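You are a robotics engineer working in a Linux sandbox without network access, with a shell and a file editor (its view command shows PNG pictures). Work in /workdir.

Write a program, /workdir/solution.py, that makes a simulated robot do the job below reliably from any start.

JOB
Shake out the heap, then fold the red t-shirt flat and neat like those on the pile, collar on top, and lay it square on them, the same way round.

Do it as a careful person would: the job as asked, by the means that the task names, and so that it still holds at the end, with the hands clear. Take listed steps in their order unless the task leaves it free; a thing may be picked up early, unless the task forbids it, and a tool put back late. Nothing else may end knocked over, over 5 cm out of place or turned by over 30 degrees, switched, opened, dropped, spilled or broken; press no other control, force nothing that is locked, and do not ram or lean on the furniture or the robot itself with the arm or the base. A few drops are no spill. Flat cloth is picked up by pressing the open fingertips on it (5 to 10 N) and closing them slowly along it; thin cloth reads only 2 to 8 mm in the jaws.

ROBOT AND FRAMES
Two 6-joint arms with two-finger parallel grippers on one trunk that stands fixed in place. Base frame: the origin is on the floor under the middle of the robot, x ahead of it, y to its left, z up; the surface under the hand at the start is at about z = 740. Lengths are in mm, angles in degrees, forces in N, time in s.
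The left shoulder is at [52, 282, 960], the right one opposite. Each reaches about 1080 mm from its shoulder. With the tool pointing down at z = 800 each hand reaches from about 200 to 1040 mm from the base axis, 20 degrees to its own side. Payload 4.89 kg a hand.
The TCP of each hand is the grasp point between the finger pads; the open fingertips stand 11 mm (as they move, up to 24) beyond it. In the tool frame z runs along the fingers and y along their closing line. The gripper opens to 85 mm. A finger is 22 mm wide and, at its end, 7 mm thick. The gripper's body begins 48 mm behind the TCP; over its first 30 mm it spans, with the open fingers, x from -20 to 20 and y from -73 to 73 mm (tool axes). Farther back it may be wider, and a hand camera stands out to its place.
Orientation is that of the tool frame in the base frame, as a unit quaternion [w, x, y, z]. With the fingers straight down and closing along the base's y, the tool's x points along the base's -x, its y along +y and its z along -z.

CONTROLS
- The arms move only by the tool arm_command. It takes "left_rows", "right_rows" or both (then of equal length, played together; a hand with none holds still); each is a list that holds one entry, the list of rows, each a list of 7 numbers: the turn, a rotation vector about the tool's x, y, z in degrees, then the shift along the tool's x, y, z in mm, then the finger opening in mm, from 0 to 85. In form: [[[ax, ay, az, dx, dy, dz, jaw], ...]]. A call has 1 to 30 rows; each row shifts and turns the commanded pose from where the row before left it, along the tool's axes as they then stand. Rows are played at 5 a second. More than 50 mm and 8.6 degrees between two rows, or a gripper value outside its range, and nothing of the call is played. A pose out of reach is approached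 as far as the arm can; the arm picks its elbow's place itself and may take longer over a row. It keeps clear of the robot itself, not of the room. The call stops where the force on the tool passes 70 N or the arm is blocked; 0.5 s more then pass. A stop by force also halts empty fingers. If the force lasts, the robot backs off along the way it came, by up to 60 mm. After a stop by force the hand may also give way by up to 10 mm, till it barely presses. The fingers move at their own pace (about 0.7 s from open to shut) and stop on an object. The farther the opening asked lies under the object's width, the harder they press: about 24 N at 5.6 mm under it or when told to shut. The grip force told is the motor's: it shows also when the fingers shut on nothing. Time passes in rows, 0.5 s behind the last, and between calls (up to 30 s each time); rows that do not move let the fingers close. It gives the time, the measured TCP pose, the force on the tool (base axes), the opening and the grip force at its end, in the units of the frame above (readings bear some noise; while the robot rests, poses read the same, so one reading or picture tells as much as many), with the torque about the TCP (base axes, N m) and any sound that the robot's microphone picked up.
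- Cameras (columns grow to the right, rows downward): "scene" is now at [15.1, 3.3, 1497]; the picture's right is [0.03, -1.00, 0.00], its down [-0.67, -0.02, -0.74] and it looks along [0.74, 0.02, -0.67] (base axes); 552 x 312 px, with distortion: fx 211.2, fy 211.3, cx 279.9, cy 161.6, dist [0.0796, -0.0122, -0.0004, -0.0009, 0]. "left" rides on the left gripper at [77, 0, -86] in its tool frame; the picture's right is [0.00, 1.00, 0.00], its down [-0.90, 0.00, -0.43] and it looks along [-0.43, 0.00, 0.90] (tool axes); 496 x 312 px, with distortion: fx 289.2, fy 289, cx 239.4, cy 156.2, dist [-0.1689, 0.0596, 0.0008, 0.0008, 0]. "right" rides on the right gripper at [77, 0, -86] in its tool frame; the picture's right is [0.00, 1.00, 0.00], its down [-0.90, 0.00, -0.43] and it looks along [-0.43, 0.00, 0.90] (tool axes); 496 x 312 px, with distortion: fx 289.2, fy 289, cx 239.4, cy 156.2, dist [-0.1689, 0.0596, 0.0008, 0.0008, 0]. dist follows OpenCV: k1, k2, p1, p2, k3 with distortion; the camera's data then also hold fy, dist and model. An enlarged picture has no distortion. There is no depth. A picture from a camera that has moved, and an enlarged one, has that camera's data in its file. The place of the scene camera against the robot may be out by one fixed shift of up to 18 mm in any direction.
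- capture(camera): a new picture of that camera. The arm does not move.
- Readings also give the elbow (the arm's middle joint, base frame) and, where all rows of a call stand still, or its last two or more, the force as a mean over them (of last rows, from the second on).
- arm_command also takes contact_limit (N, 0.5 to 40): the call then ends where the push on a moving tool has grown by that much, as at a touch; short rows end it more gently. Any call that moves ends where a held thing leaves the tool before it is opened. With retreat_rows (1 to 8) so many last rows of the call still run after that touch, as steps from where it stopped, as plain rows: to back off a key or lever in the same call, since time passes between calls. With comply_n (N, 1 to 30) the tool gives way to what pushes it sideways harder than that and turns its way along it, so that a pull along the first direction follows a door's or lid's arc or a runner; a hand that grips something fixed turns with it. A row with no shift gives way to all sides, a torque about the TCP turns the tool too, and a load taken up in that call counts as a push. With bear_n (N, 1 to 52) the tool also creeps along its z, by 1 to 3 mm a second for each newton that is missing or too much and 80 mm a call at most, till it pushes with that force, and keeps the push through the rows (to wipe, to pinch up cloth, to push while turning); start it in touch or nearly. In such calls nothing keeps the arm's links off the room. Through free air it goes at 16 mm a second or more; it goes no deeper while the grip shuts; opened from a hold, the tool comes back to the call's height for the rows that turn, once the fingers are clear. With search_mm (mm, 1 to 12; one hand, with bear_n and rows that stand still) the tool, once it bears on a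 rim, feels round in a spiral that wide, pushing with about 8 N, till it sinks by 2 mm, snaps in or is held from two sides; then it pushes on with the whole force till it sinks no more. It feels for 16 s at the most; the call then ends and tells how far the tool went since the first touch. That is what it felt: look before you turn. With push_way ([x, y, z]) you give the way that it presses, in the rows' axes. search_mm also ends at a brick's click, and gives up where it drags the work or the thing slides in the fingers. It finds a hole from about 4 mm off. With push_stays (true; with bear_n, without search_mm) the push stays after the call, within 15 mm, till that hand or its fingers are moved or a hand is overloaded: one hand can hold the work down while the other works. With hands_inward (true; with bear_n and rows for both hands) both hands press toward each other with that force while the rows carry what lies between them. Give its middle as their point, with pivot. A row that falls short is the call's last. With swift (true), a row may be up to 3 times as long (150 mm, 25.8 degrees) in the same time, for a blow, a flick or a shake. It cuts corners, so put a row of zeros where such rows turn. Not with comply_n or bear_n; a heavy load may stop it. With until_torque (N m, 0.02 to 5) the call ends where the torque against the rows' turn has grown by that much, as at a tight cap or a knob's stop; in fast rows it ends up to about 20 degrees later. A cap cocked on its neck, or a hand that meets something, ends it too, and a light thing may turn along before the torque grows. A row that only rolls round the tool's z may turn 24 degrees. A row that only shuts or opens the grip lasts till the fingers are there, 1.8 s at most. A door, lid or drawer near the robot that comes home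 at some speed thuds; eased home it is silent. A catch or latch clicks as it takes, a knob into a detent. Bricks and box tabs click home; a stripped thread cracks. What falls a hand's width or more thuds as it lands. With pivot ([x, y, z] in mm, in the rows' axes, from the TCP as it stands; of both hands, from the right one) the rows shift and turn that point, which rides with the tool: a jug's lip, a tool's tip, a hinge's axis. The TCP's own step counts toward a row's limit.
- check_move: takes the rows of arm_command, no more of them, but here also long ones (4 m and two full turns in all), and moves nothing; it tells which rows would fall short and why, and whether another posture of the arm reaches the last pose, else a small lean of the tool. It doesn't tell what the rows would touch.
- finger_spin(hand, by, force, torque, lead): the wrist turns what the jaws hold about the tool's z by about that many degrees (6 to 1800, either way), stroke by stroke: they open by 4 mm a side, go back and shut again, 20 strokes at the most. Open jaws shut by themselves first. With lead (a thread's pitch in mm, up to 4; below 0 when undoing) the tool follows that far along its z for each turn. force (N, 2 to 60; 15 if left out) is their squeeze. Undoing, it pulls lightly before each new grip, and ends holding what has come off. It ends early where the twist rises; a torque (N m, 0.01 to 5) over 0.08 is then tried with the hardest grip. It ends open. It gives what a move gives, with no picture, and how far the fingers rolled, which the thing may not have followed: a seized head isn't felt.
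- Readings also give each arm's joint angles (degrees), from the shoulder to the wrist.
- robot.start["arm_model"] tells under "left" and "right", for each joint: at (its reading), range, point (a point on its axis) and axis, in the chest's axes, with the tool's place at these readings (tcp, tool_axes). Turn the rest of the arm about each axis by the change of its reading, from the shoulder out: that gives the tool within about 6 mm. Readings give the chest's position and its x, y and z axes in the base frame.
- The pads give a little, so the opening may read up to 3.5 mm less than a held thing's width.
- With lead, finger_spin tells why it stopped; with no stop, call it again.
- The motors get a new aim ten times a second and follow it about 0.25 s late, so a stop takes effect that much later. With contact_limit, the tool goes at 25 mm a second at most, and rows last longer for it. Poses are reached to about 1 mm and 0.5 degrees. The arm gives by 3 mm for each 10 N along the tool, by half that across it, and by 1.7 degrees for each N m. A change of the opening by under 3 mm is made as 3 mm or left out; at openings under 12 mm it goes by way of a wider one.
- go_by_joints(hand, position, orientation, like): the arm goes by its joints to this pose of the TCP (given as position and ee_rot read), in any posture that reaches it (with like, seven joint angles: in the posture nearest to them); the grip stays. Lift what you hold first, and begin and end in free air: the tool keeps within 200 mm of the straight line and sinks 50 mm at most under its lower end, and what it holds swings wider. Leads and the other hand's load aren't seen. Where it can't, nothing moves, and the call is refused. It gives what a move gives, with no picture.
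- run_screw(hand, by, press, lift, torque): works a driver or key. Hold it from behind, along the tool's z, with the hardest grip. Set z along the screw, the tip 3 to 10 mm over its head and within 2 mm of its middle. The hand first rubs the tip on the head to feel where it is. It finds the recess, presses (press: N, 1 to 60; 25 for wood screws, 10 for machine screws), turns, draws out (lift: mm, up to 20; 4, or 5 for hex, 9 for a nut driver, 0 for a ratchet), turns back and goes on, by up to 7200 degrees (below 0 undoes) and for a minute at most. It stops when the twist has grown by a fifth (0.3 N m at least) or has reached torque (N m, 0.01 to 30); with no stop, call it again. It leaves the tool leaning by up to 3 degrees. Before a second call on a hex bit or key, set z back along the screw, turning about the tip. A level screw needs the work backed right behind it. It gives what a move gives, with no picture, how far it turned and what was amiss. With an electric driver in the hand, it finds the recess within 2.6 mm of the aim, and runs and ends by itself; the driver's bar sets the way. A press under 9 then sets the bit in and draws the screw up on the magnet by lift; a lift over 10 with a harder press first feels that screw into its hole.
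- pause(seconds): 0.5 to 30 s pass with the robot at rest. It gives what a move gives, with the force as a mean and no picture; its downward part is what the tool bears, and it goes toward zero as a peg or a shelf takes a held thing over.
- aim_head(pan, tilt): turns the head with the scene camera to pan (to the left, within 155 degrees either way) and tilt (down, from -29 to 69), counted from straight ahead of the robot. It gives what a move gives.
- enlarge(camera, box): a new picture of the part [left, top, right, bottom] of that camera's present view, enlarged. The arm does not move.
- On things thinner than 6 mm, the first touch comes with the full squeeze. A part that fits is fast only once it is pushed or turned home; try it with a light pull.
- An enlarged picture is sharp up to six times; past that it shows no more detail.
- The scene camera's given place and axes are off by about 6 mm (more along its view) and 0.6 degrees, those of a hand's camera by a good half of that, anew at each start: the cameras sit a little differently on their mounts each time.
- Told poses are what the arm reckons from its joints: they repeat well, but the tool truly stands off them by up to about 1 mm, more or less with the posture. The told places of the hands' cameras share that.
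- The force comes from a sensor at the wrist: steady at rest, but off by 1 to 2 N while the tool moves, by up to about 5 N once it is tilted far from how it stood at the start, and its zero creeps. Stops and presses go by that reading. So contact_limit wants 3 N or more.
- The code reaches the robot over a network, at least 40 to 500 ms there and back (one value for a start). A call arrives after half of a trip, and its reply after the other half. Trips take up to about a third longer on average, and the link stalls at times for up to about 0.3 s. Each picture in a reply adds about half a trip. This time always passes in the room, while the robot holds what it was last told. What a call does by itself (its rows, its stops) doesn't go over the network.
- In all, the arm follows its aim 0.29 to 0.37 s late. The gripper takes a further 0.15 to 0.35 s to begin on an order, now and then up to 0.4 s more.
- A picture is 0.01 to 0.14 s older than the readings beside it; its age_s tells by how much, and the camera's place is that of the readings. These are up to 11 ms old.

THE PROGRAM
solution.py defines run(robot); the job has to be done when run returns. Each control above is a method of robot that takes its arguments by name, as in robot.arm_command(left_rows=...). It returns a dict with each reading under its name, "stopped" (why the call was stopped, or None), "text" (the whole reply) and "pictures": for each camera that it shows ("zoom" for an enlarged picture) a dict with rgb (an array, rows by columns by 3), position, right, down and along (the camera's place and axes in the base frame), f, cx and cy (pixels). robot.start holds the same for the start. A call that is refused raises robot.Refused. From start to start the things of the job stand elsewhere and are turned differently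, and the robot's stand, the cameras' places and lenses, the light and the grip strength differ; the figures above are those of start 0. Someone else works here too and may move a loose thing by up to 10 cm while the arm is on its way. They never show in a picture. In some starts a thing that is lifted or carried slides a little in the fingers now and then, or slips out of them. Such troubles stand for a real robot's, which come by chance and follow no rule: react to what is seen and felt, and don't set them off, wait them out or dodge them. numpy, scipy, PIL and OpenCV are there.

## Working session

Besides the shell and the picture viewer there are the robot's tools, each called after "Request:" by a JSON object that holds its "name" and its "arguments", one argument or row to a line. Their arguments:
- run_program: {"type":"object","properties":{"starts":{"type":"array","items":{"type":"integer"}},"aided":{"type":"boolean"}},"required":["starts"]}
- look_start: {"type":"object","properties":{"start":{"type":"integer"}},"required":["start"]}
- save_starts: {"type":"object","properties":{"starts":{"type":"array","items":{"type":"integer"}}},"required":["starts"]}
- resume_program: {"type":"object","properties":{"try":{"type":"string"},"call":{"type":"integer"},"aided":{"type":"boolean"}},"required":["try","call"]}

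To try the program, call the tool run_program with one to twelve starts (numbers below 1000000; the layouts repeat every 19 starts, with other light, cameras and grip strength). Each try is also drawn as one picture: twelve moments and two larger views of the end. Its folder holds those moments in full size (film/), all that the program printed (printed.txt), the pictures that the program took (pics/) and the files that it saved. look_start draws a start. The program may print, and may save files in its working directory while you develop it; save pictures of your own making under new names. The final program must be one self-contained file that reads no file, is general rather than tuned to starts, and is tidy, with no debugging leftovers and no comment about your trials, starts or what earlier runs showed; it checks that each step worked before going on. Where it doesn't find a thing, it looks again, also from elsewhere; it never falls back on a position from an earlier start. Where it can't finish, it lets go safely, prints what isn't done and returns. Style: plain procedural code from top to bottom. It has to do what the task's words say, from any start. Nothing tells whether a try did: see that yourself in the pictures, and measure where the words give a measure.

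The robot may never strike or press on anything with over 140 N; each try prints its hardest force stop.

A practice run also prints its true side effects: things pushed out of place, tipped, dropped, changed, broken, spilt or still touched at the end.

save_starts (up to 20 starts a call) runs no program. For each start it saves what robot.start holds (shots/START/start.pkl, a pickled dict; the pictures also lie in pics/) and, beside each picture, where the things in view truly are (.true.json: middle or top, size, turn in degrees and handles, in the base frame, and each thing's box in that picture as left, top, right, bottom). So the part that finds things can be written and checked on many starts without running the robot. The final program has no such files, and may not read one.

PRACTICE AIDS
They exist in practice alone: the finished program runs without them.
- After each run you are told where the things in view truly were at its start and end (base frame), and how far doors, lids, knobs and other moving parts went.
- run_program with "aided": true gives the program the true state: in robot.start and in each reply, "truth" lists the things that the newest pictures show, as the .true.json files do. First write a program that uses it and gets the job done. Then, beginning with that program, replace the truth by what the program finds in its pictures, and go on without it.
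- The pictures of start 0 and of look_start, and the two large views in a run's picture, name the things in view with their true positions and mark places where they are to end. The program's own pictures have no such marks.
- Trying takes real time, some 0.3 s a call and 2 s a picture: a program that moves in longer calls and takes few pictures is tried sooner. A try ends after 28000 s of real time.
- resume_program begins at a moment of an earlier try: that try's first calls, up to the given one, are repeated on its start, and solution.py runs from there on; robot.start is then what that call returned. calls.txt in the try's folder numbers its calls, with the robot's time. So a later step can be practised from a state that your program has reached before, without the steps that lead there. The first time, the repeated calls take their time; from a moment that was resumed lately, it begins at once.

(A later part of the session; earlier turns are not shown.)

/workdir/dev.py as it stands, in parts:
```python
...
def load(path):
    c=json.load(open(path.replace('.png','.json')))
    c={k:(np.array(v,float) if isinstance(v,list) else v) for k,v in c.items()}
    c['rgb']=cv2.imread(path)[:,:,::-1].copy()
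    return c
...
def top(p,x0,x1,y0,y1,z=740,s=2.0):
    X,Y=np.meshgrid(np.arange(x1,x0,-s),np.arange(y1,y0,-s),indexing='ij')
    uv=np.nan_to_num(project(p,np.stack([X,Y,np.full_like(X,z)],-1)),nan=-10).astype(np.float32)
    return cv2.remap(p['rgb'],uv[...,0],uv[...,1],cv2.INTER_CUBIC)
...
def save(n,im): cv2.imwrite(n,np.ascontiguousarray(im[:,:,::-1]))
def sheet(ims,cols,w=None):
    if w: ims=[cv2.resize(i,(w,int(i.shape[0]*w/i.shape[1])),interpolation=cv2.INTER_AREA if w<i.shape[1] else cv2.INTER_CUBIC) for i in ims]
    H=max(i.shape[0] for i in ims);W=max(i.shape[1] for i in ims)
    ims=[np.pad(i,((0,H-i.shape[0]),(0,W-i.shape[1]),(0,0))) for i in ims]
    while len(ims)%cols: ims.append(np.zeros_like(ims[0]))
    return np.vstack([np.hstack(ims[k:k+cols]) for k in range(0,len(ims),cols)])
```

Request:
{"name": "run_program", "arguments": {
  "starts": [0,1,2,3,5,6,8,9,11,12,14,16],
  "aided": true
}}

```text
start 0: the program crashed; ended at 38 s after 18 calls; force stops 0; side effects: child tee is still touched; picture: runs/006_start0/film.png
truly, at the start (base frame, mm): red t-shirt middle [818.0, 15.0, 772.0], its own corners (two of the hem, then the upper outer ends) [[806.0, 93.0, 741.0], [821.0, 22.0, 741.0], [725.0, -44.0, 741.0], [885.0, 75.0, 741.0]], the middle of its top edge [804.0, -71.0, 745.0], 20% lying open; door middle [814.0, 599.0, 999.0], turned to 0.0 degrees (shut 0.0, open 100.0); light switch rocker middle [884.0, -50.0, 1193.0], turned to 7.0 degrees (shut -7.0, open 7.0)
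truly, at the end (base frame, mm): red t-shirt middle [476.0, -110.0, 1481.0], its own corners (two of the hem, then the upper outer ends) [[489.0, -83.0, 1316.0], [477.0, -64.0, 1414.0], [522.0, -90.0, 1516.0], [511.0, -99.0, 1495.0]], the middle of its top edge [449.0, -226.0, 1488.0], 15% lying open
truly, parts that move: door turns from 0 (shut) to 100 (open) degrees: 0 at the start, 0 to 0 on the way, 0 at the end; light switch rocker turns from -7 (shut) to 7 (open) degrees: 7 at the start, 7 to 7 on the way, 7 at the end
Traceback (most recent call last):
  File "solution.py", line 212, in run
    tip = find_tip(h, hang); tell("seen")
  File "solution.py", line 165, in find_tip
    p = keep("tip", snap(h)); q = tip_in_view(p, tip); views.append(p["position"]); pts.append(q)
                                  ~~~~~~~~~~~^^^^^^^^
  File "solution.py", line 113, in tip_in_view
    d = rays(p, np.c_[u, v])
  File "solution.py", line 100, in rays
    n = cv2.undistortPoints(np.asarray(uv, float).reshape(-1, 1, 2), K, np.array(p.get("dist", np.zeros(5)), float))[:, 0]
        ~~~~~~~~~~~~~~~~~~~^^^^^^^^^^^^^^^^^^^^^^^^^^^^^^^^^^^^^^^^^^^^^^^^^^^^^^^^^^^^^^^^^^^^^^^^^^^^^^^^^^^^^^^^^
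cv2.error: OpenCV(4.12.0) /io/opencv/modules/calib3d/src/undistort.dispatch.cpp:347: error: (-215:Assertion failed) CV_IS_MAT(_src) && CV_IS_MAT(_dst) && (_src->rows == 1 || _src->cols == 1) && (_dst->rows == 1 || _dst->cols == 1) && _src->cols + _src->rows - 1 == _dst->rows + _dst->cols - 1 && (CV_MAT_TYPE(_src->type) == CV_32FC2 || CV_MAT_TYPE(_src->type) == CV_64FC2) && (CV_MAT_TYPE(_dst->type) == CV_32FC2 || CV_MAT_TYPE(_dst->type) == CV_64FC2) in function 'cvUndistortPointsInternal'

start 1: the program ran to its end; ended at 155 s after 80 calls; force stops 0; side effects: none; picture: runs/006_start1/film.png
truly, at the start (base frame, mm): red t-shirt middle [793.0, -241.0, 772.0], its own corners (two of the hem, then the upper outer ends) [[798.0, -162.0, 741.0], [797.0, -235.0, 741.0], [689.0, -278.0, 741.0], [876.0, -196.0, 741.0]], the middle of its top edge [760.0, -322.0, 745.0], 20% lying open; door middle [864.0, 349.0, 999.0], turned to 0.0 degrees (shut 0.0, open 100.0); light switch rocker middle [934.0, -300.0, 1193.0], turned to 7.0 degrees (shut -7.0, open 7.0)
truly, at the end (base frame, mm): red t-shirt middle [597.0, -584.0, 759.0], its own corners (two of the hem, then the upper outer ends) [[371.0, -555.0, 753.0], [502.0, -600.0, 741.0], [647.0, -531.0, 742.0], [719.0, -560.0, 775.0]], the middle of its top edge [695.0, -534.0, 749.0], 28% lying open; light switch rocker middle [934.0, -300.0, 1193.0], turned to 7.0 degrees (shut -7.0, open 7.0)
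truly, parts that move: door turns from 0 (shut) to 100 (open) degrees: 0 at the start, 0 to 0 on the way, 0 at the end; light switch rocker turns from -7 (shut) to 7 (open) degrees: 7 at the start, 7 to 7 on the way, 7 at the end

start 2: the program ran to its end; ended at 159 s after 74 calls; force stops 0; side effects: none; picture: runs/006_start2/film.png
truly, at the start (base frame, mm): red t-shirt middle [774.0, 45.0, 772.0], its own corners (two of the hem, then the upper outer ends) [[771.0, 123.0, 741.0], [780.0, 51.0, 741.0], [678.0, -6.0, 741.0], [842.0, 95.0, 741.0]], the middle of its top edge [754.0, -41.0, 745.0], 19% lying open; door middle [764.0, 649.0, 999.0], turned to 0.0 degrees (shut 0.0, open 100.0); light switch rocker middle [834.0, 0.0, 1193.0], turned to 7.0 degrees (shut -7.0, open 7.0)
truly, at the end (base frame, mm): red t-shirt middle [538.0, -68.0, 751.0], its own corners (two of the hem, then the upper outer ends) [[568.0, 62.0, 742.0], [574.0, -172.0, 747.0], [549.0, -183.0, 741.0], [477.0, 73.0, 741.0]], the middle of its top edge [388.0, -105.0, 742.0], 52% lying open; light switch rocker middle [834.0, 0.0, 1193.0], turned to 7.0 degrees (shut -7.0, open 7.0)
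truly, parts that move: door turns from 0 (shut) to 100 (open) degrees: 0 at the start, 0 to 0 on the way, 0 at the end; light switch rocker turns from -7 (shut) to 7 (open) degrees: 7 at the start, 7 to 7 on the way, 7 at the end

start 3: the program crashed; ended at 47 s after 22 calls; force stops 0; side effects: child tee is still touched; picture: runs/006_start3/film.png
truly, at the start (base frame, mm): red t-shirt middle [822.0, -139.0, 772.0], its own corners (two of the hem, then the upper outer ends) [[833.0, -60.0, 741.0], [828.0, -133.0, 741.0], [718.0, -170.0, 741.0], [890.0, -103.0, 746.0]], the middle of its top edge [786.0, -218.0, 745.0], 19% lying open; door middle [814.0, 450.0, 999.0], turned to 0.0 degrees (shut 0.0, open 100.0); light switch rocker middle [884.0, -200.0, 1193.0], turned to 7.0 degrees (shut -7.0, open 7.0)
truly, at the end (base frame, mm): red t-shirt middle [484.0, 75.0, 1198.0], its own corners (two of the hem, then the upper outer ends) [[536.0, 233.0, 1030.0], [428.0, 107.0, 1129.0], [488.0, 66.0, 1435.0], [539.0, 27.0, 997.0]], the middle of its top edge [503.0, 121.0, 1232.0], 12% lying open; door middle [814.0, 450.0, 999.0], turned to 0.0 degrees (shut 0.0, open 100.0)
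truly, parts that move: door turns from 0 (shut) to 100 (open) degrees: 0 at the start, 0 to 0 on the way, 0 at the end; light switch rocker turns from -7 (shut) to 7 (open) degrees: 7 at the start, 7 to 7 on the way, 7 at the end
Traceback (most recent call last):
  File "solution.py", line 212, in run
    tip = find_tip(h, hang); tell("seen")
  File "solution.py", line 165, in find_tip
    p = keep("tip", snap(h)); q = tip_in_view(p, tip); views.append(p["position"]); pts.append(q)
                                  ~~~~~~~~~~~^^^^^^^^
  File "solution.py", line 113, in tip_in_view
    d = rays(p, np.c_[u, v])
  File "solution.py", line 100, in rays
    n = cv2.undistortPoints(np.asarray(uv, float).reshape(-1, 1, 2), K, np.array(p.get("dist", np.zeros(5)), float))[:, 0]
        ~~~~~~~~~~~~~~~~~~~^^^^^^^^^^^^^^^^^^^^^^^^^^^^^^^^^^^^^^^^^^^^^^^^^^^^^^^^^^^^^^^^^^^^^^^^^^^^^^^^^^^^^^^^^
cv2.error: OpenCV(4.12.0) /io/opencv/modules/calib3d/src/undistort.dispatch.cpp:347: error: (-215:Assertion failed) CV_IS_MAT(_src) && CV_IS_MAT(_dst) && (_src->rows == 1 || _src->cols == 1) && (_dst->rows == 1 || _dst->cols == 1) && _src->cols + _src->rows - 1 == _dst->rows + _dst->cols - 1 && (CV_MAT_TYPE(_src->type) == CV_32FC2 || CV_MAT_TYPE(_src->type) == CV_64FC2) && (CV_MAT_TYPE(_dst->type) == CV_32FC2 || CV_MAT_TYPE(_dst->type) == CV_64FC2) in function 'cvUndistortPointsInternal'

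start 5: the program ran to its end; ended at 94 s after 52 calls; force stops 4, the hardest at 79 N; side effects: child tee on the floor; picture: runs/006_start5/film.png
truly, at the start (base frame, mm): red t-shirt middle [750.0, -167.0, 771.0], its own corners (two of the hem, then the upper outer ends) [[776.0, -96.0, 733.0], [755.0, -163.0, 741.0], [639.0, -177.0, 741.0], [839.0, -145.0, 742.0]], the middle of its top edge [697.0, -237.0, 745.0], 20% lying open; door middle [764.0, 350.0, 999.0], turned to 0.0 degrees (shut 0.0, open 100.0); light switch rocker middle [834.0, -300.0, 1193.0], turned to 7.0 degrees (shut -7.0, open 7.0)
truly, at the end (base frame, mm): red t-shirt middle [329.0, 22.0, 26.0], its own corners (two of the hem, then the upper outer ends) [[318.0, 151.0, 4.0], [305.0, 119.0, 7.0], [228.0, 16.0, 60.0], [389.0, 2.0, 4.0]], the middle of its top edge [288.0, -67.0, 2.0], 23% lying open; light switch rocker middle [834.0, -300.0, 1193.0], turned to 7.0 degrees (shut -7.0, open 7.0)
truly, parts that move: door turns from 0 (shut) to 100 (open) degrees: 0 at the start, 0 to 0 on the way, 0 at the end; light switch rocker turns from -7 (shut) to 7 (open) degrees: 7 at the start, 7 to 7 on the way, 7 at the end

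start 6: the program ran to its end; ended at 154 s after 74 calls; force stops 0; side effects: none; picture: runs/006_start6/film.png
truly, at the start (base frame, mm): red t-shirt middle [783.0, -314.0, 772.0], its own corners (two of the hem, then the upper outer ends) [[755.0, -240.0, 741.0], [784.0, -307.0, 741.0], [703.0, -390.0, 741.0], [840.0, -239.0, 741.0]], the middle of its top edge [786.0, -401.0, 745.0], 20% lying open; light switch rocker middle [884.0, -350.0, 1193.0], turned to 7.0 degrees (shut -7.0, open 7.0); door middle [814.0, 299.0, 999.0], turned to 0.0 degrees (shut 0.0, open 100.0)
truly, at the end (base frame, mm): red t-shirt middle [529.0, -425.0, 747.0], its own corners (two of the hem, then the upper outer ends) [[730.0, -273.0, 744.0], [714.0, -553.0, 744.0], [465.0, -595.0, 745.0], [390.0, -320.0, 753.0]], the middle of its top edge [341.0, -433.0, 742.0], 79% lying open; light switch rocker middle [884.0, -350.0, 1193.0], turned to 7.0 degrees (shut -7.0, open 7.0)
truly, parts that move: light switch rocker turns from -7 (shut) to 7 (open) degrees: 7 at the start, 7 to 7 on the way, 7 at the end; door turns from 0 (shut) to 100 (open) degrees: 0 at the start, 0 to 0 on the way, 0 at the end

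start 8: the program ran to its end; ended at 116 s after 60 calls; force stops 0; side effects: none; picture: runs/006_start8/film.png
truly, at the start (base frame, mm): red t-shirt middle [785.0, -129.0, 772.0], its own corners (two of the hem, then the upper outer ends) [[803.0, -52.0, 741.0], [790.0, -124.0, 741.0], [676.0, -149.0, 741.0], [874.0, -99.0, 741.0]], the middle of its top edge [740.0, -204.0, 745.0], 20% lying open; light switch rocker middle [884.0, -150.0, 1193.0], turned to 7.0 degrees (shut -7.0, open 7.0); door middle [814.0, 499.0, 999.0], turned to 0.0 degrees (shut 0.0, open 100.0)
truly, at the end (base frame, mm): red t-shirt middle [566.0, -216.0, 746.0], its own corners (two of the hem, then the upper outer ends) [[725.0, -64.0, 746.0], [683.0, -354.0, 742.0], [485.0, -323.0, 741.0], [427.0, -75.0, 753.0]], the middle of its top edge [378.0, -218.0, 742.0], 76% lying open; light switch rocker middle [884.0, -150.0, 1193.0], turned to 7.0 degrees (shut -7.0, open 7.0)
truly, parts that move: light switch rocker turns from -7 (shut) to 7 (open) degrees: 7 at the start, 7 to 7 on the way, 7 at the end; door turns from 0 (shut) to 100 (open) degrees: 0 at the start, 0 to 0 on the way, 0 at the end

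start 9: the program crashed; ended at 47 s after 18 calls; force stops 0; side effects: child tee is still touched; picture: runs/006_start9/film.png
truly, at the start (base frame, mm): red t-shirt middle [712.0, 34.0, 772.0], its own corners (two of the hem, then the upper outer ends) [[703.0, 112.0, 741.0], [716.0, 40.0, 741.0], [617.0, -22.0, 741.0], [784.0, 93.0, 741.0]], the middle of its top edge [695.0, -51.0, 745.0], 20% lying open; door middle [714.0, 649.0, 999.0], turned to 0.0 degrees (shut 0.0, open 100.0); light switch rocker middle [784.0, 0.0, 1193.0], turned to 7.0 degrees (shut -7.0, open 7.0)
truly, at the end (base frame, mm): red t-shirt middle [304.0, -104.0, 1417.0], its own corners (two of the hem, then the upper outer ends) [[410.0, -61.0, 1412.0], [410.0, -95.0, 1463.0], [229.0, -150.0, 1330.0], [328.0, -117.0, 1242.0]], the middle of its top edge [286.0, -136.0, 1324.0], 12% lying open
truly, parts that move: door turns from 0 (shut) to 100 (open) degrees: 0 at the start, 0 to 0 on the way, 0 at the end; light switch rocker turns from -7 (shut) to 7 (open) degrees: 7 at the start, 7 to 7 on the way, 7 at the end
Traceback (most recent call last):
  File "solution.py", line 212, in run
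    tip = find_tip(h, hang); tell("seen")
  File "solution.py", line 165, in find_tip
    p = keep("tip", snap(h)); q = tip_in_view(p, tip); views.append(p["position"]); pts.append(q)
                                  ~~~~~~~~~~~^^^^^^^^
  File "solution.py", line 113, in tip_in_view
    d = rays(p, np.c_[u, v])
  File "solution.py", line 100, in rays
    n = cv2.undistortPoints(np.asarray(uv, float).reshape(-1, 1, 2), K, np.array(p.get("dist", np.zeros(5)), float))[:, 0]
        ~~~~~~~~~~~~~~~~~~~^^^^^^^^^^^^^^^^^^^^^^^^^^^^^^^^^^^^^^^^^^^^^^^^^^^^^^^^^^^^^^^^^^^^^^^^^^^^^^^^^^^^^^^^^
cv2.error: OpenCV(4.12.0) /io/opencv/modules/calib3d/src/undistort.dispatch.cpp:347: error: (-215:Assertion failed) CV_IS_MAT(_src) && CV_IS_MAT(_dst) && (_src->rows == 1 || _src->cols == 1) && (_dst->rows == 1 || _dst->cols == 1) && _src->cols + _src->rows - 1 == _dst->rows + _dst->cols - 1 && (CV_MAT_TYPE(_src->type) == CV_32FC2 || CV_MAT_TYPE(_src->type) == CV_64FC2) && (CV_MAT_TYPE(_dst->type) == CV_32FC2 || CV_MAT_TYPE(_dst->type) == CV_64FC2) in function 'cvUndistortPointsInternal'

start 11: the program ran to its end; ended at 153 s after 74 calls; force stops 0; side effects: none; picture: runs/006_start11/film.png
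truly, at the start (base frame, mm): red t-shirt middle [776.0, -237.0, 772.0], its own corners (two of the hem, then the upper outer ends) [[745.0, -164.0, 741.0], [777.0, -230.0, 741.0], [699.0, -317.0, 741.0], [830.0, -160.0, 741.0]], the middle of its top edge [782.0, -324.0, 745.0], 21% lying open; door middle [864.0, 350.0, 999.0], turned to 0.0 degrees (shut 0.0, open 100.0)
truly, at the end (base frame, mm): red t-shirt middle [604.0, -363.0, 746.0], its own corners (two of the hem, then the upper outer ends) [[762.0, -204.0, 742.0], [765.0, -501.0, 742.0], [509.0, -502.0, 741.0], [466.0, -198.0, 742.0]], the middle of its top edge [415.0, -384.0, 742.0], 82% lying open; light switch rocker middle [934.0, -300.0, 1193.0], turned to 7.0 degrees (shut -7.0, open 7.0)
truly, parts that move: door turns from 0 (shut) to 100 (open) degrees: 0 at the start, 0 to 0 on the way, 0 at the end; light switch rocker turns from -7 (shut) to 7 (open) degrees: 7 at the start, 7 to 7 on the way, 7 at the end

start 12: the program ran to its end; ended at 130 s after 60 calls; force stops 0; side effects: none; picture: runs/006_start12/film.png
truly, at the start (base frame, mm): red t-shirt middle [700.0, -41.0, 772.0], its own corners (two of the hem, then the upper outer ends) [[723.0, 35.0, 741.0], [705.0, -36.0, 741.0], [590.0, -53.0, 741.0], [791.0, -16.0, 741.0]], the middle of its top edge [649.0, -112.0, 745.0], 21% lying open; door middle [764.0, 549.0, 999.0], turned to 0.0 degrees (shut 0.0, open 100.0); folded blue t-shirt middle [520.0, -525.0, 779.0], turned -121.0 degrees; folded yellow t-shirt middle [528.0, -522.0, 758.0], turned -123.0 degrees; white laundry board middle [526.0, -524.0, 744.0], turned -122.0 degrees; light switch rocker middle [834.0, -100.0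, 1193.0], turned to 7.0 degrees (shut -7.0, open 7.0)
truly, at the end (base frame, mm): red t-shirt middle [536.0, -149.0, 748.0], its own corners (two of the hem, then the upper outer ends) [[701.0, -13.0, 742.0], [698.0, -295.0, 752.0], [464.0, -334.0, 741.0], [465.0, 28.0, 741.0]], the middle of its top edge [347.0, -139.0, 742.0], 77% lying open; light switch rocker middle [834.0, -100.0, 1193.0], turned to 7.0 degrees (shut -7.0, open 7.0)
truly, parts that move: door turns from 0 (shut) to 100 (open) degrees: 0 at the start, 0 to 0 on the way, 0 at the end; light switch rocker turns from -7 (shut) to 7 (open) degrees: 7 at the start, 7 to 7 on the way, 7 at the end

start 14: the program crashed; ended at 29 s after 13 calls; force stops 0; side effects: none; picture: runs/006_start14/film.png
truly, at the start (base frame, mm): red t-shirt middle [821.0, -106.0, 772.0], its own corners (two of the hem, then the upper outer ends) [[828.0, -27.0, 741.0], [827.0, -100.0, 741.0], [719.0, -143.0, 741.0], [885.0, -63.0, 744.0]], the middle of its top edge [789.0, -187.0, 745.0], 20% lying open; door middle [814.0, 499.0, 999.0], turned to 0.0 degrees (shut 0.0, open 100.0); light switch rocker middle [884.0, -150.0, 1193.0], turned to 7.0 degrees (shut -7.0, open 7.0); folded blue t-shirt middle [536.0, -601.0, 779.0], turned -92.0 degrees; folded yellow t-shirt middle [546.0, -600.0, 758.0], turned -95.0 degrees
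truly, at the end (base frame, mm): red t-shirt middle [483.0, -116.0, 755.0], its own corners (two of the hem, then the upper outer ends) [[469.0, -100.0, 742.0], [580.0, 63.0, 714.0], [380.0, -132.0, 756.0], [390.0, -84.0, 751.0]], the middle of its top edge [467.0, -277.0, 750.0], 32% lying open; light switch rocker middle [884.0, -150.0, 1193.0], turned to 7.0 degrees (shut -7.0, open 7.0)
truly, parts that move: door turns from 0 (shut) to 100 (open) degrees: 0 at the start, 0 to 0 on the way, 0 at the end; light switch rocker turns from -7 (shut) to 7 (open) degrees: 7 at the start, 7 to 7 on the way, 7 at the end
Traceback (most recent call last):
  File "solution.py", line 212, in run
    tip = find_tip(h, hang); tell("seen")
  File "solution.py", line 165, in find_tip
    p = keep("tip", snap(h)); q = tip_in_view(p, tip); views.append(p["position"]); pts.append(q)
                                  ~~~~~~~~~~~^^^^^^^^
  File "solution.py", line 113, in tip_in_view
    d = rays(p, np.c_[u, v])
  File "solution.py", line 100, in rays
    n = cv2.undistortPoints(np.asarray(uv, float).reshape(-1, 1, 2), K, np.array(p.get("dist", np.zeros(5)), float))[:, 0]
        ~~~~~~~~~~~~~~~~~~~^^^^^^^^^^^^^^^^^^^^^^^^^^^^^^^^^^^^^^^^^^^^^^^^^^^^^^^^^^^^^^^^^^^^^^^^^^^^^^^^^^^^^^^^^
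cv2.error: OpenCV(4.12.0) /io/opencv/modules/calib3d/src/undistort.dispatch.cpp:347: error: (-215:Assertion failed) CV_IS_MAT(_src) && CV_IS_MAT(_dst) && (_src->rows == 1 || _src->cols == 1) && (_dst->rows == 1 || _dst->cols == 1) && _src->cols + _src->rows - 1 == _dst->rows + _dst->cols - 1 && (CV_MAT_TYPE(_src->type) == CV_32FC2 || CV_MAT_TYPE(_src->type) == CV_64FC2) && (CV_MAT_TYPE(_dst->type) == CV_32FC2 || CV_MAT_TYPE(_dst->type) == CV_64FC2) in function 'cvUndistortPointsInternal'

start 16: the program ran to its end; ended at 88 s after 44 calls; force stops 0; side effects: none; picture: runs/006_start16/film.png
truly, at the start (base frame, mm): red t-shirt middle [835.0, 140.0, 773.0], its own corners (two of the hem, then the upper outer ends) [[802.0, 211.0, 741.0], [839.0, 148.0, 741.0], [769.0, 55.0, 741.0], [882.0, 221.0, 741.0]], the middle of its top edge [851.0, 53.0, 745.0], 20% lying open; door middle [814.0, 699.0, 999.0], turned to 0.0 degrees (shut 0.0, open 100.0); light switch rocker middle [884.0, 50.0, 1193.0], turned to 7.0 degrees (shut -7.0, open 7.0); folded blue t-shirt middle [634.0, -465.0, 779.0], turned -103.0 degrees
truly, at the end (base frame, mm): red t-shirt middle [569.0, -119.0, 755.0], its own corners (two of the hem, then the upper outer ends) [[586.0, -156.0, 742.0], [777.0, -145.0, 745.0], [563.0, -73.0, 741.0], [348.0, -198.0, 741.0]], the middle of its top edge [475.0, -79.0, 745.0], 38% lying open; light switch rocker middle [884.0, 50.0, 1193.0], turned to 7.0 degrees (shut -7.0, open 7.0)
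truly, parts that move: door turns from 0 (shut) to 100 (open) degrees: 0 at the start, 0 to 0 on the way, 0 at the end; light switch rocker turns from -7 (shut) to 7 (open) degrees: 7 at the start, 7 to 7 on the way, 7 at the end
```

```bash
cd /workdir; cat > ks.py <<'EOF'
import sys,glob,os,pickle
from dev import *
# ks.py run starts pattern cols width [ortho]
run,starts,pat,cols,w=sys.argv[1:6]; w=int(w)
ims=[]
for s in starts.split(','):
    fs=[]
    for q in pat.split(','): fs+=glob.glob(f'runs/{run}*_start{s}/k*_{q}.pkl')+glob.glob(f'runs/{run}*_start{s}_*/k*_{q}.pkl')
    for f in sorted(fs):
        p=pickle.load(open(f,'rb')); im=p['rgb']
        if len(sys.argv)>6:
            o=p['o']; b=[int(x) for x in sys.argv[6].split(',')] if ',' in sys.argv[6] else (270,900,-450,200)
            im=top(p,b[0]+o[0],b[1]+o[0],b[2]+o[1],b[3]+o[1],b[4] if len(b)>4 else 743,(b[3]-b[2])/w)
        im=cv2.resize(im,(w,int(im.shape[0]*w/im.shape[1])),interpolation=cv2.INTER_AREA if w<im.shape[1] else cv2.INTER_CUBIC)
        cv2.putText(im,s+' '+os.path.basename(f)[:-4],(3,14),0,0.5,(0,255,255),1); ims.append(im)
save('v/a.png',sheet(ims,int(cols)))
EOF
python3 ks.py 006 1,2,5,6,8,11,12,16 laid1,laid2,flat 5 310 o; cp v/a.png v/b.png;  python3 ks.py 006 2,6,8,11,12,16 spread,sleeves,hem0,hem 4 390; cut -c1-200 runs/006_start11/log.txt
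```

```text
shut t=10.7 real=62 ('l', [496.2, 179.3, 1099.8], [0.5, -1.9, -0.8], 85.3) ('r', [766.0, -237.6, 815.6], [0.1, 0.2, 0.6], 7.3)
     T [[744, -164, 742], [776, -231, 741], [699, -317, 741], [830, -160, 741], [783, -325, 745]] 0.2 840.0
hang t=15.2 real=119 ('l', [496.6, 179.2, 1099.6], [0.2, -2.7, 0.3], 85.3) ('r', [520.7, -90.3, 1449.5], [-1.6, -1.0, -0.8], 6.8)
     T [[530, -61, 1273], [551, -50, 1350], [558, -77, 1207], [503, -28, 1211], [610, -36, 1254]] 0.12 1476.0
tip [ 561.  -84. 1205.] [ 561.  -84. 1205.]
tip [ 559.  -86. 1211.] [ 563.  -90. 1209.]
tip [ 542.  -99. 1208.] [ 553.  -87. 1208.]
seen t=18.9 real=164 ('l', [506.5, 15.1, 1233.7], [0.8, -2.8, -0.6], 85.3) ('r', [520.4, -89.9, 1449.8], [-1.1, -0.9, -0.3], 6.8)
     T [[531, -61, 1273], [551, -51, 1350], [558, -80, 1208], [502, -28, 1211], [610, -39, 1254]] 0.11 1476.0
took t=23.9 real=217 ('l', [554.9, -90.8, 1222.7], [0.2, -2.6, 0.3], 2.7) ('r', [520.3, -89.7, 1449.8], [-1.0, -0.5, -0.6], 6.8)
     T [[539, -81, 1278], [558, -63, 1351], [570, -119, 1215], [548, -72, 1209], [615, -81, 1255]] 0.09 1477.0
hang2 t=28.9 real=294 ('l', [519.2, 90.5, 1449.9], [-0.5, -3.5, -1.0], 2.7) ('r', [495.0, -180.1, 1050.0], [-1.6, -1.3, 0.0], 85.3)
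     T [[531, 155, 1204], [592, 92, 1148], [534, 63, 1442], [513, 109, 1436], [556, 144, 1327]] 0.11 1493.0
tip [ 528.   89. 1124.] [ 528.   89. 1124.]
tip [ 540.   75. 1113.] [ 525.   62. 1115.]
tip [ 511.   68. 1115.] [ 519.   62. 1115.]
seen t=32.6 real=336 ('l', [519.5, 90.7, 1449.6], [-0.7, -2.6, -1.3], 2.7) ('r', [468.8, -43.3, 1140.6], [-1.6, -0.9, 0.5], 85.3)
     T [[509, 134, 1196], [566, 84, 1142], [534, 63, 1442], [513, 109, 1436], [555, 145, 1326]] 0.12 1492.0
took t=37.8 real=383 ('l', [519.1, 90.6, 1449.4], [0.4, -2.2, -0.7], 2.7) ('r', [521.3, 65.5, 1129.3], [-1.2, -1.4, 0.3], 3.2)
     T [[420, 119, 1200], [567, 111, 1144], [534, 63, 1442], [513, 110, 1436], [553, 145, 1326]] 0.11 1492.0
hang2 t=42.6 real=447 ('l', [496.9, 177.1, 1049.5], [0.6, -1.4, 0.3], 85.3) ('r', [518.5, -90.6, 1449.8], [-0.9, -0.9, -0.9], 3.2)
     T [[522, -100, 1321], [529, -68, 1435], [494, -103, 1149], [520, 12, 1106], [572, -55, 1128]] 0.13 1484.0
tip [ 543.  -87. 1113.] [ 543.  -87. 1113.]
tip [ 568.  -53. 1109.] [ 536.  -34. 1105.]
tip [ 526.  -39. 1111.] [ 532.  -34. 1107.]
seen t=46.3 real=495 ('l', [479.6, 71.2, 1130.2], [-0.9, -3.1, 0.0], 85.3) ('r', [518.6, -90.5, 1449.8], [-1.0, -1.1, -0.4], 3.2)
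     T [[525, -101, 1321], [529, -68, 1435], [500, -113, 1148], [522, 6, 1105], [565, -54, 1128]] 0.12 1484.0
took t=50.1 real=528 ('l', [533.3, -37.8, 1120.1], [0.1, -2.4, -0.5], 1.9) ('r', [518.8, -90.3, 1449.7], [-1.3, -0.9, -0.5], 3.2)
     T [[525, -103, 1321], [529, -68, 1435], [500, -120, 1148], [516, -14, 1103], [562, -56, 1128]] 0.12 1484.0
hang2 t=55.1 real=585 ('l', [519.5, 89.8, 1450.6], [-0.4, -2.4, -1.1], 1.9) ('r', [498.3, -179.5, 1050.4], [-1.5, -1.0, 0.3], 85.3)
     T [[440, 44, 1174], [529, 74, 1002], [561, 61, 1030], [504, 115, 1435], [585, 31, 1273]] 0.11 1482.0
tip [ 526.   89. 1006.] [ 526.   89. 1006.]
tip [ 529.   86. 1003.] [ 525.   82. 1005.]
tip [ 524.   83. 1003.] [ 525.   83. 1004.]
seen t=59.2 real=622 ('l', [519.6, 89.9, 1450.4], [0.1, -2.9, -0.8], 1.9) ('r', [469.0, -23.1, 1028.9], [-1.5, -1.4, -0.4], 85.3)
     T [[438, 54, 1173], [529, 87, 1003], [559, 70, 1030], [504, 115, 1435], [581, 29, 1272]] 0.11 1482.0
took t=62.9 real=653 ('l', [519.6, 89.9, 1450.4], [0.0, -2.5, -0.9], 1.9) ('r', [526.2, 86.9, 1018.5], [-1.5, -1.0, -0.1], 1.9)
     T [[442, 46, 1173], [529, 91, 1007], [557, 82, 1029], [504, 115, 1435], [583, 30, 1272]] 0.11 1482.0
D 431.96084313280073
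spread t=65.6 real=685 ('l', [520.6, 60.0, 1149.8], [-0.4, -3.2, -0.7], 1.9) ('r', [519.0, -361.5, 1150.4], [-1.0, -0.2, -0.3], 1.9)
     T [[445, -229, 1093], [522, -357, 1139], [512, -260, 859], [505, 85, 1135], [541, -26, 970]] 0.27 1182.0
shaken t=67.9 real=704 ('l', [519.7, 60.8, 1150.4], [-0.2, -3.2, -0.1], 1.9) ('r', [519.9, -360.6, 1149.7], [-1.0, -0.8, 0.2], 1.9)
     T [[446, -228, 1091], [522, -356, 1138], [518, -257, 859], [504, 86, 1136], [536, -21, 969]] 0.27 1183.0
held {'left': 3, 'right': 1}
laid t=74.3 real=758 ('l', [395.5, -149.6, 799.9], [0.4, -0.9, 0.0], 1.9) ('r', [394.7, -571.3, 800.7], [-0.6, -0.2, -0.1], 1.9)
     T [[390, -439, 742], [394, -575, 788], [632, -467, 741], [385, -120, 806], [569, -224, 742]] 0.53 840.0
laid1 t=80.1 real=779 ('l', [429.9, 149.1, 1050.4], [0.0, -0.5, 0.0], 85.3) ('r', [510.2, -360.0, 1229.5], [-0.3, -0.8, 0.4], 85.3)
     T [[390, -439, 742], [395, -591, 742], [632, -467, 741], [370, -111, 741], [572, -223, 742]] 0.56 781.0
pressed t=86.5 real=795 ('l', [385.2, -127.4, 761.4], [0.0, -0.1, 0.2], 50.5) ('r', [618.1, -450.0, 762.6], [0.1, -0.2, 2.3], 50.5)
     T [[390, -439, 742], [395, -591, 742], [632, -468, 741], [370, -111, 741], [572, -223, 742]] 0.56 781.0
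pinched t=96.4 real=878 ('l', [385.6, -127.3, 764.7], [-0.3, 1.2, 5.5], 4.3) ('r', [618.2, -450.1, 765.8], [-0.7, 0.1, 7.0], 5.7)
     T [[391, -441, 742], [416, -594, 742], [632, -467, 754], [368, -110, 748], [574, -229, 742]] 0.53 781.0
sleeves t=100.3 real=914 ('l', [519.8, -141.6, 1147.2], [0.4, -3.7, 0.0], 4.3) ('r', [518.9, -580.8, 1147.1], [-1.6, -0.4, 0.0], 5.7)
     T [[491, -192, 882], [502, -493, 847], [521, -581, 1123], [518, -145, 1118], [552, -358, 1069]] 0.17 1173.0
shaken t=102.6 real=928 ('l', [520.3, -137.7, 1149.6], [-0.1, -3.1, -0.5], 4.3) ('r', [520.2, -582.0, 1149.8], [-1.5, -0.6, -0.3], 5.7)
     T [[500, -193, 882], [517, -495, 848], [523, -582, 1126], [519, -141, 1120], [549, -358, 1071]] 0.15 1174.0
laid t=108.6 real=964 ('l', [395.4, -136.3, 800.4], [0.1, -0.9, -0.2], 4.3) ('r', [394.1, -583.2, 800.5], [-0.5, -0.2, 0.2], 5.7)
     T [[628, -203, 746], [648, -491, 747], [393, -599, 781], [389, -122, 775], [468, -360, 746]] 0.61 816.0
laid2 t=114.6 real=981 ('l', [431.5, 149.5, 1049.2], [-0.2, 0.1, -0.6], 85.3) ('r', [511.2, -360.9, 1230.8], [-0.1, 0.2, 0.4], 84.8)
     T [[626, -201, 747], [648, -491, 746], [396, -604, 751], [388, -127, 742], [468, -363, 746]] 0.69 769.0
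hem 290.83328557783756 -175.6617332085718
pressed t=120.8 real=992 ('l', [596.8, -221.0, 763.9], [-1.5, 1.2, 6.6], 50.5) ('r', [613.9, -474.3, 763.2], [-0.1, -0.1, 4.8], 50.5)
     T [[626, -202, 743], [644, -487, 741], [396, -604, 751], [388, -127, 742], [468, -363, 746]] 0.69 769.0
pinched t=129.4 real=1056 ('l', [596.6, -221.1, 767.1], [0.5, 0.1, 6.9], 5.9) ('r', [614.7, -474.5, 766.5], [0.0, 0.7, 5.8], 5.1)
     T [[604, -203, 744], [624, -489, 741], [410, -602, 751], [389, -125, 742], [486, -362, 746]] 0.62 767.0
hem t=133.4 real=1090 ('l', [493.6, -223.7, 1227.1], [-0.4, -1.0, -0.6], 5.1) ('r', [488.7, -498.0, 1227.3], [-0.1, -0.5, -0.3], 3.5)
     T [[505, -218, 1192], [500, -491, 1183], [503, -493, 913], [487, -205, 896], [470, -369, 852]] 0.12 1237.0
shaken t=137.2 real=1112 ('l', [489.8, -220.8, 1230.2], [-0.3, -1.1, 0.2], 5.1) ('r', [490.0, -498.5, 1230.1], [-0.6, -0.7, 0.8], 3.5)
     T [[501, -215, 1196], [501, -491, 1186], [501, -507, 915], [492, -199, 896], [482, -370, 854]] 0.12 1239.0
L 376.0
stopped: stopped in row 25 (left hand): the arm was blocked (forearm on something outside); the commanded pose is now the measured one
  !! the left forearm leant on something, up to 74 N
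laid t=145.2 real=1157 ('l', [734.0, -221.8, 812.1], [0.0, -0.7, 0.0], 5.1) ('r', [746.2, -497.5, 812.1], [-0.4, -0.1, 0.2], 3.5)
     T [[746, -217, 777], [755, -492, 767], [509, -502, 741], [466, -198, 742], [415, -384, 742]] 0.75 820.0
flat t=152.2 real=1173 ('l', [430.9, 149.6, 1050.9], [-0.2, -0.3, -0.4], 85.3) ('r', [511.1, -359.4, 1229.5], [-0.3, 0.2, 0.3], 85.3)
     T [[762, -204, 742], [765, -501, 742], [509, -502, 741], [466, -198, 742], [415, -384, 742]] 0.82 780.0
```

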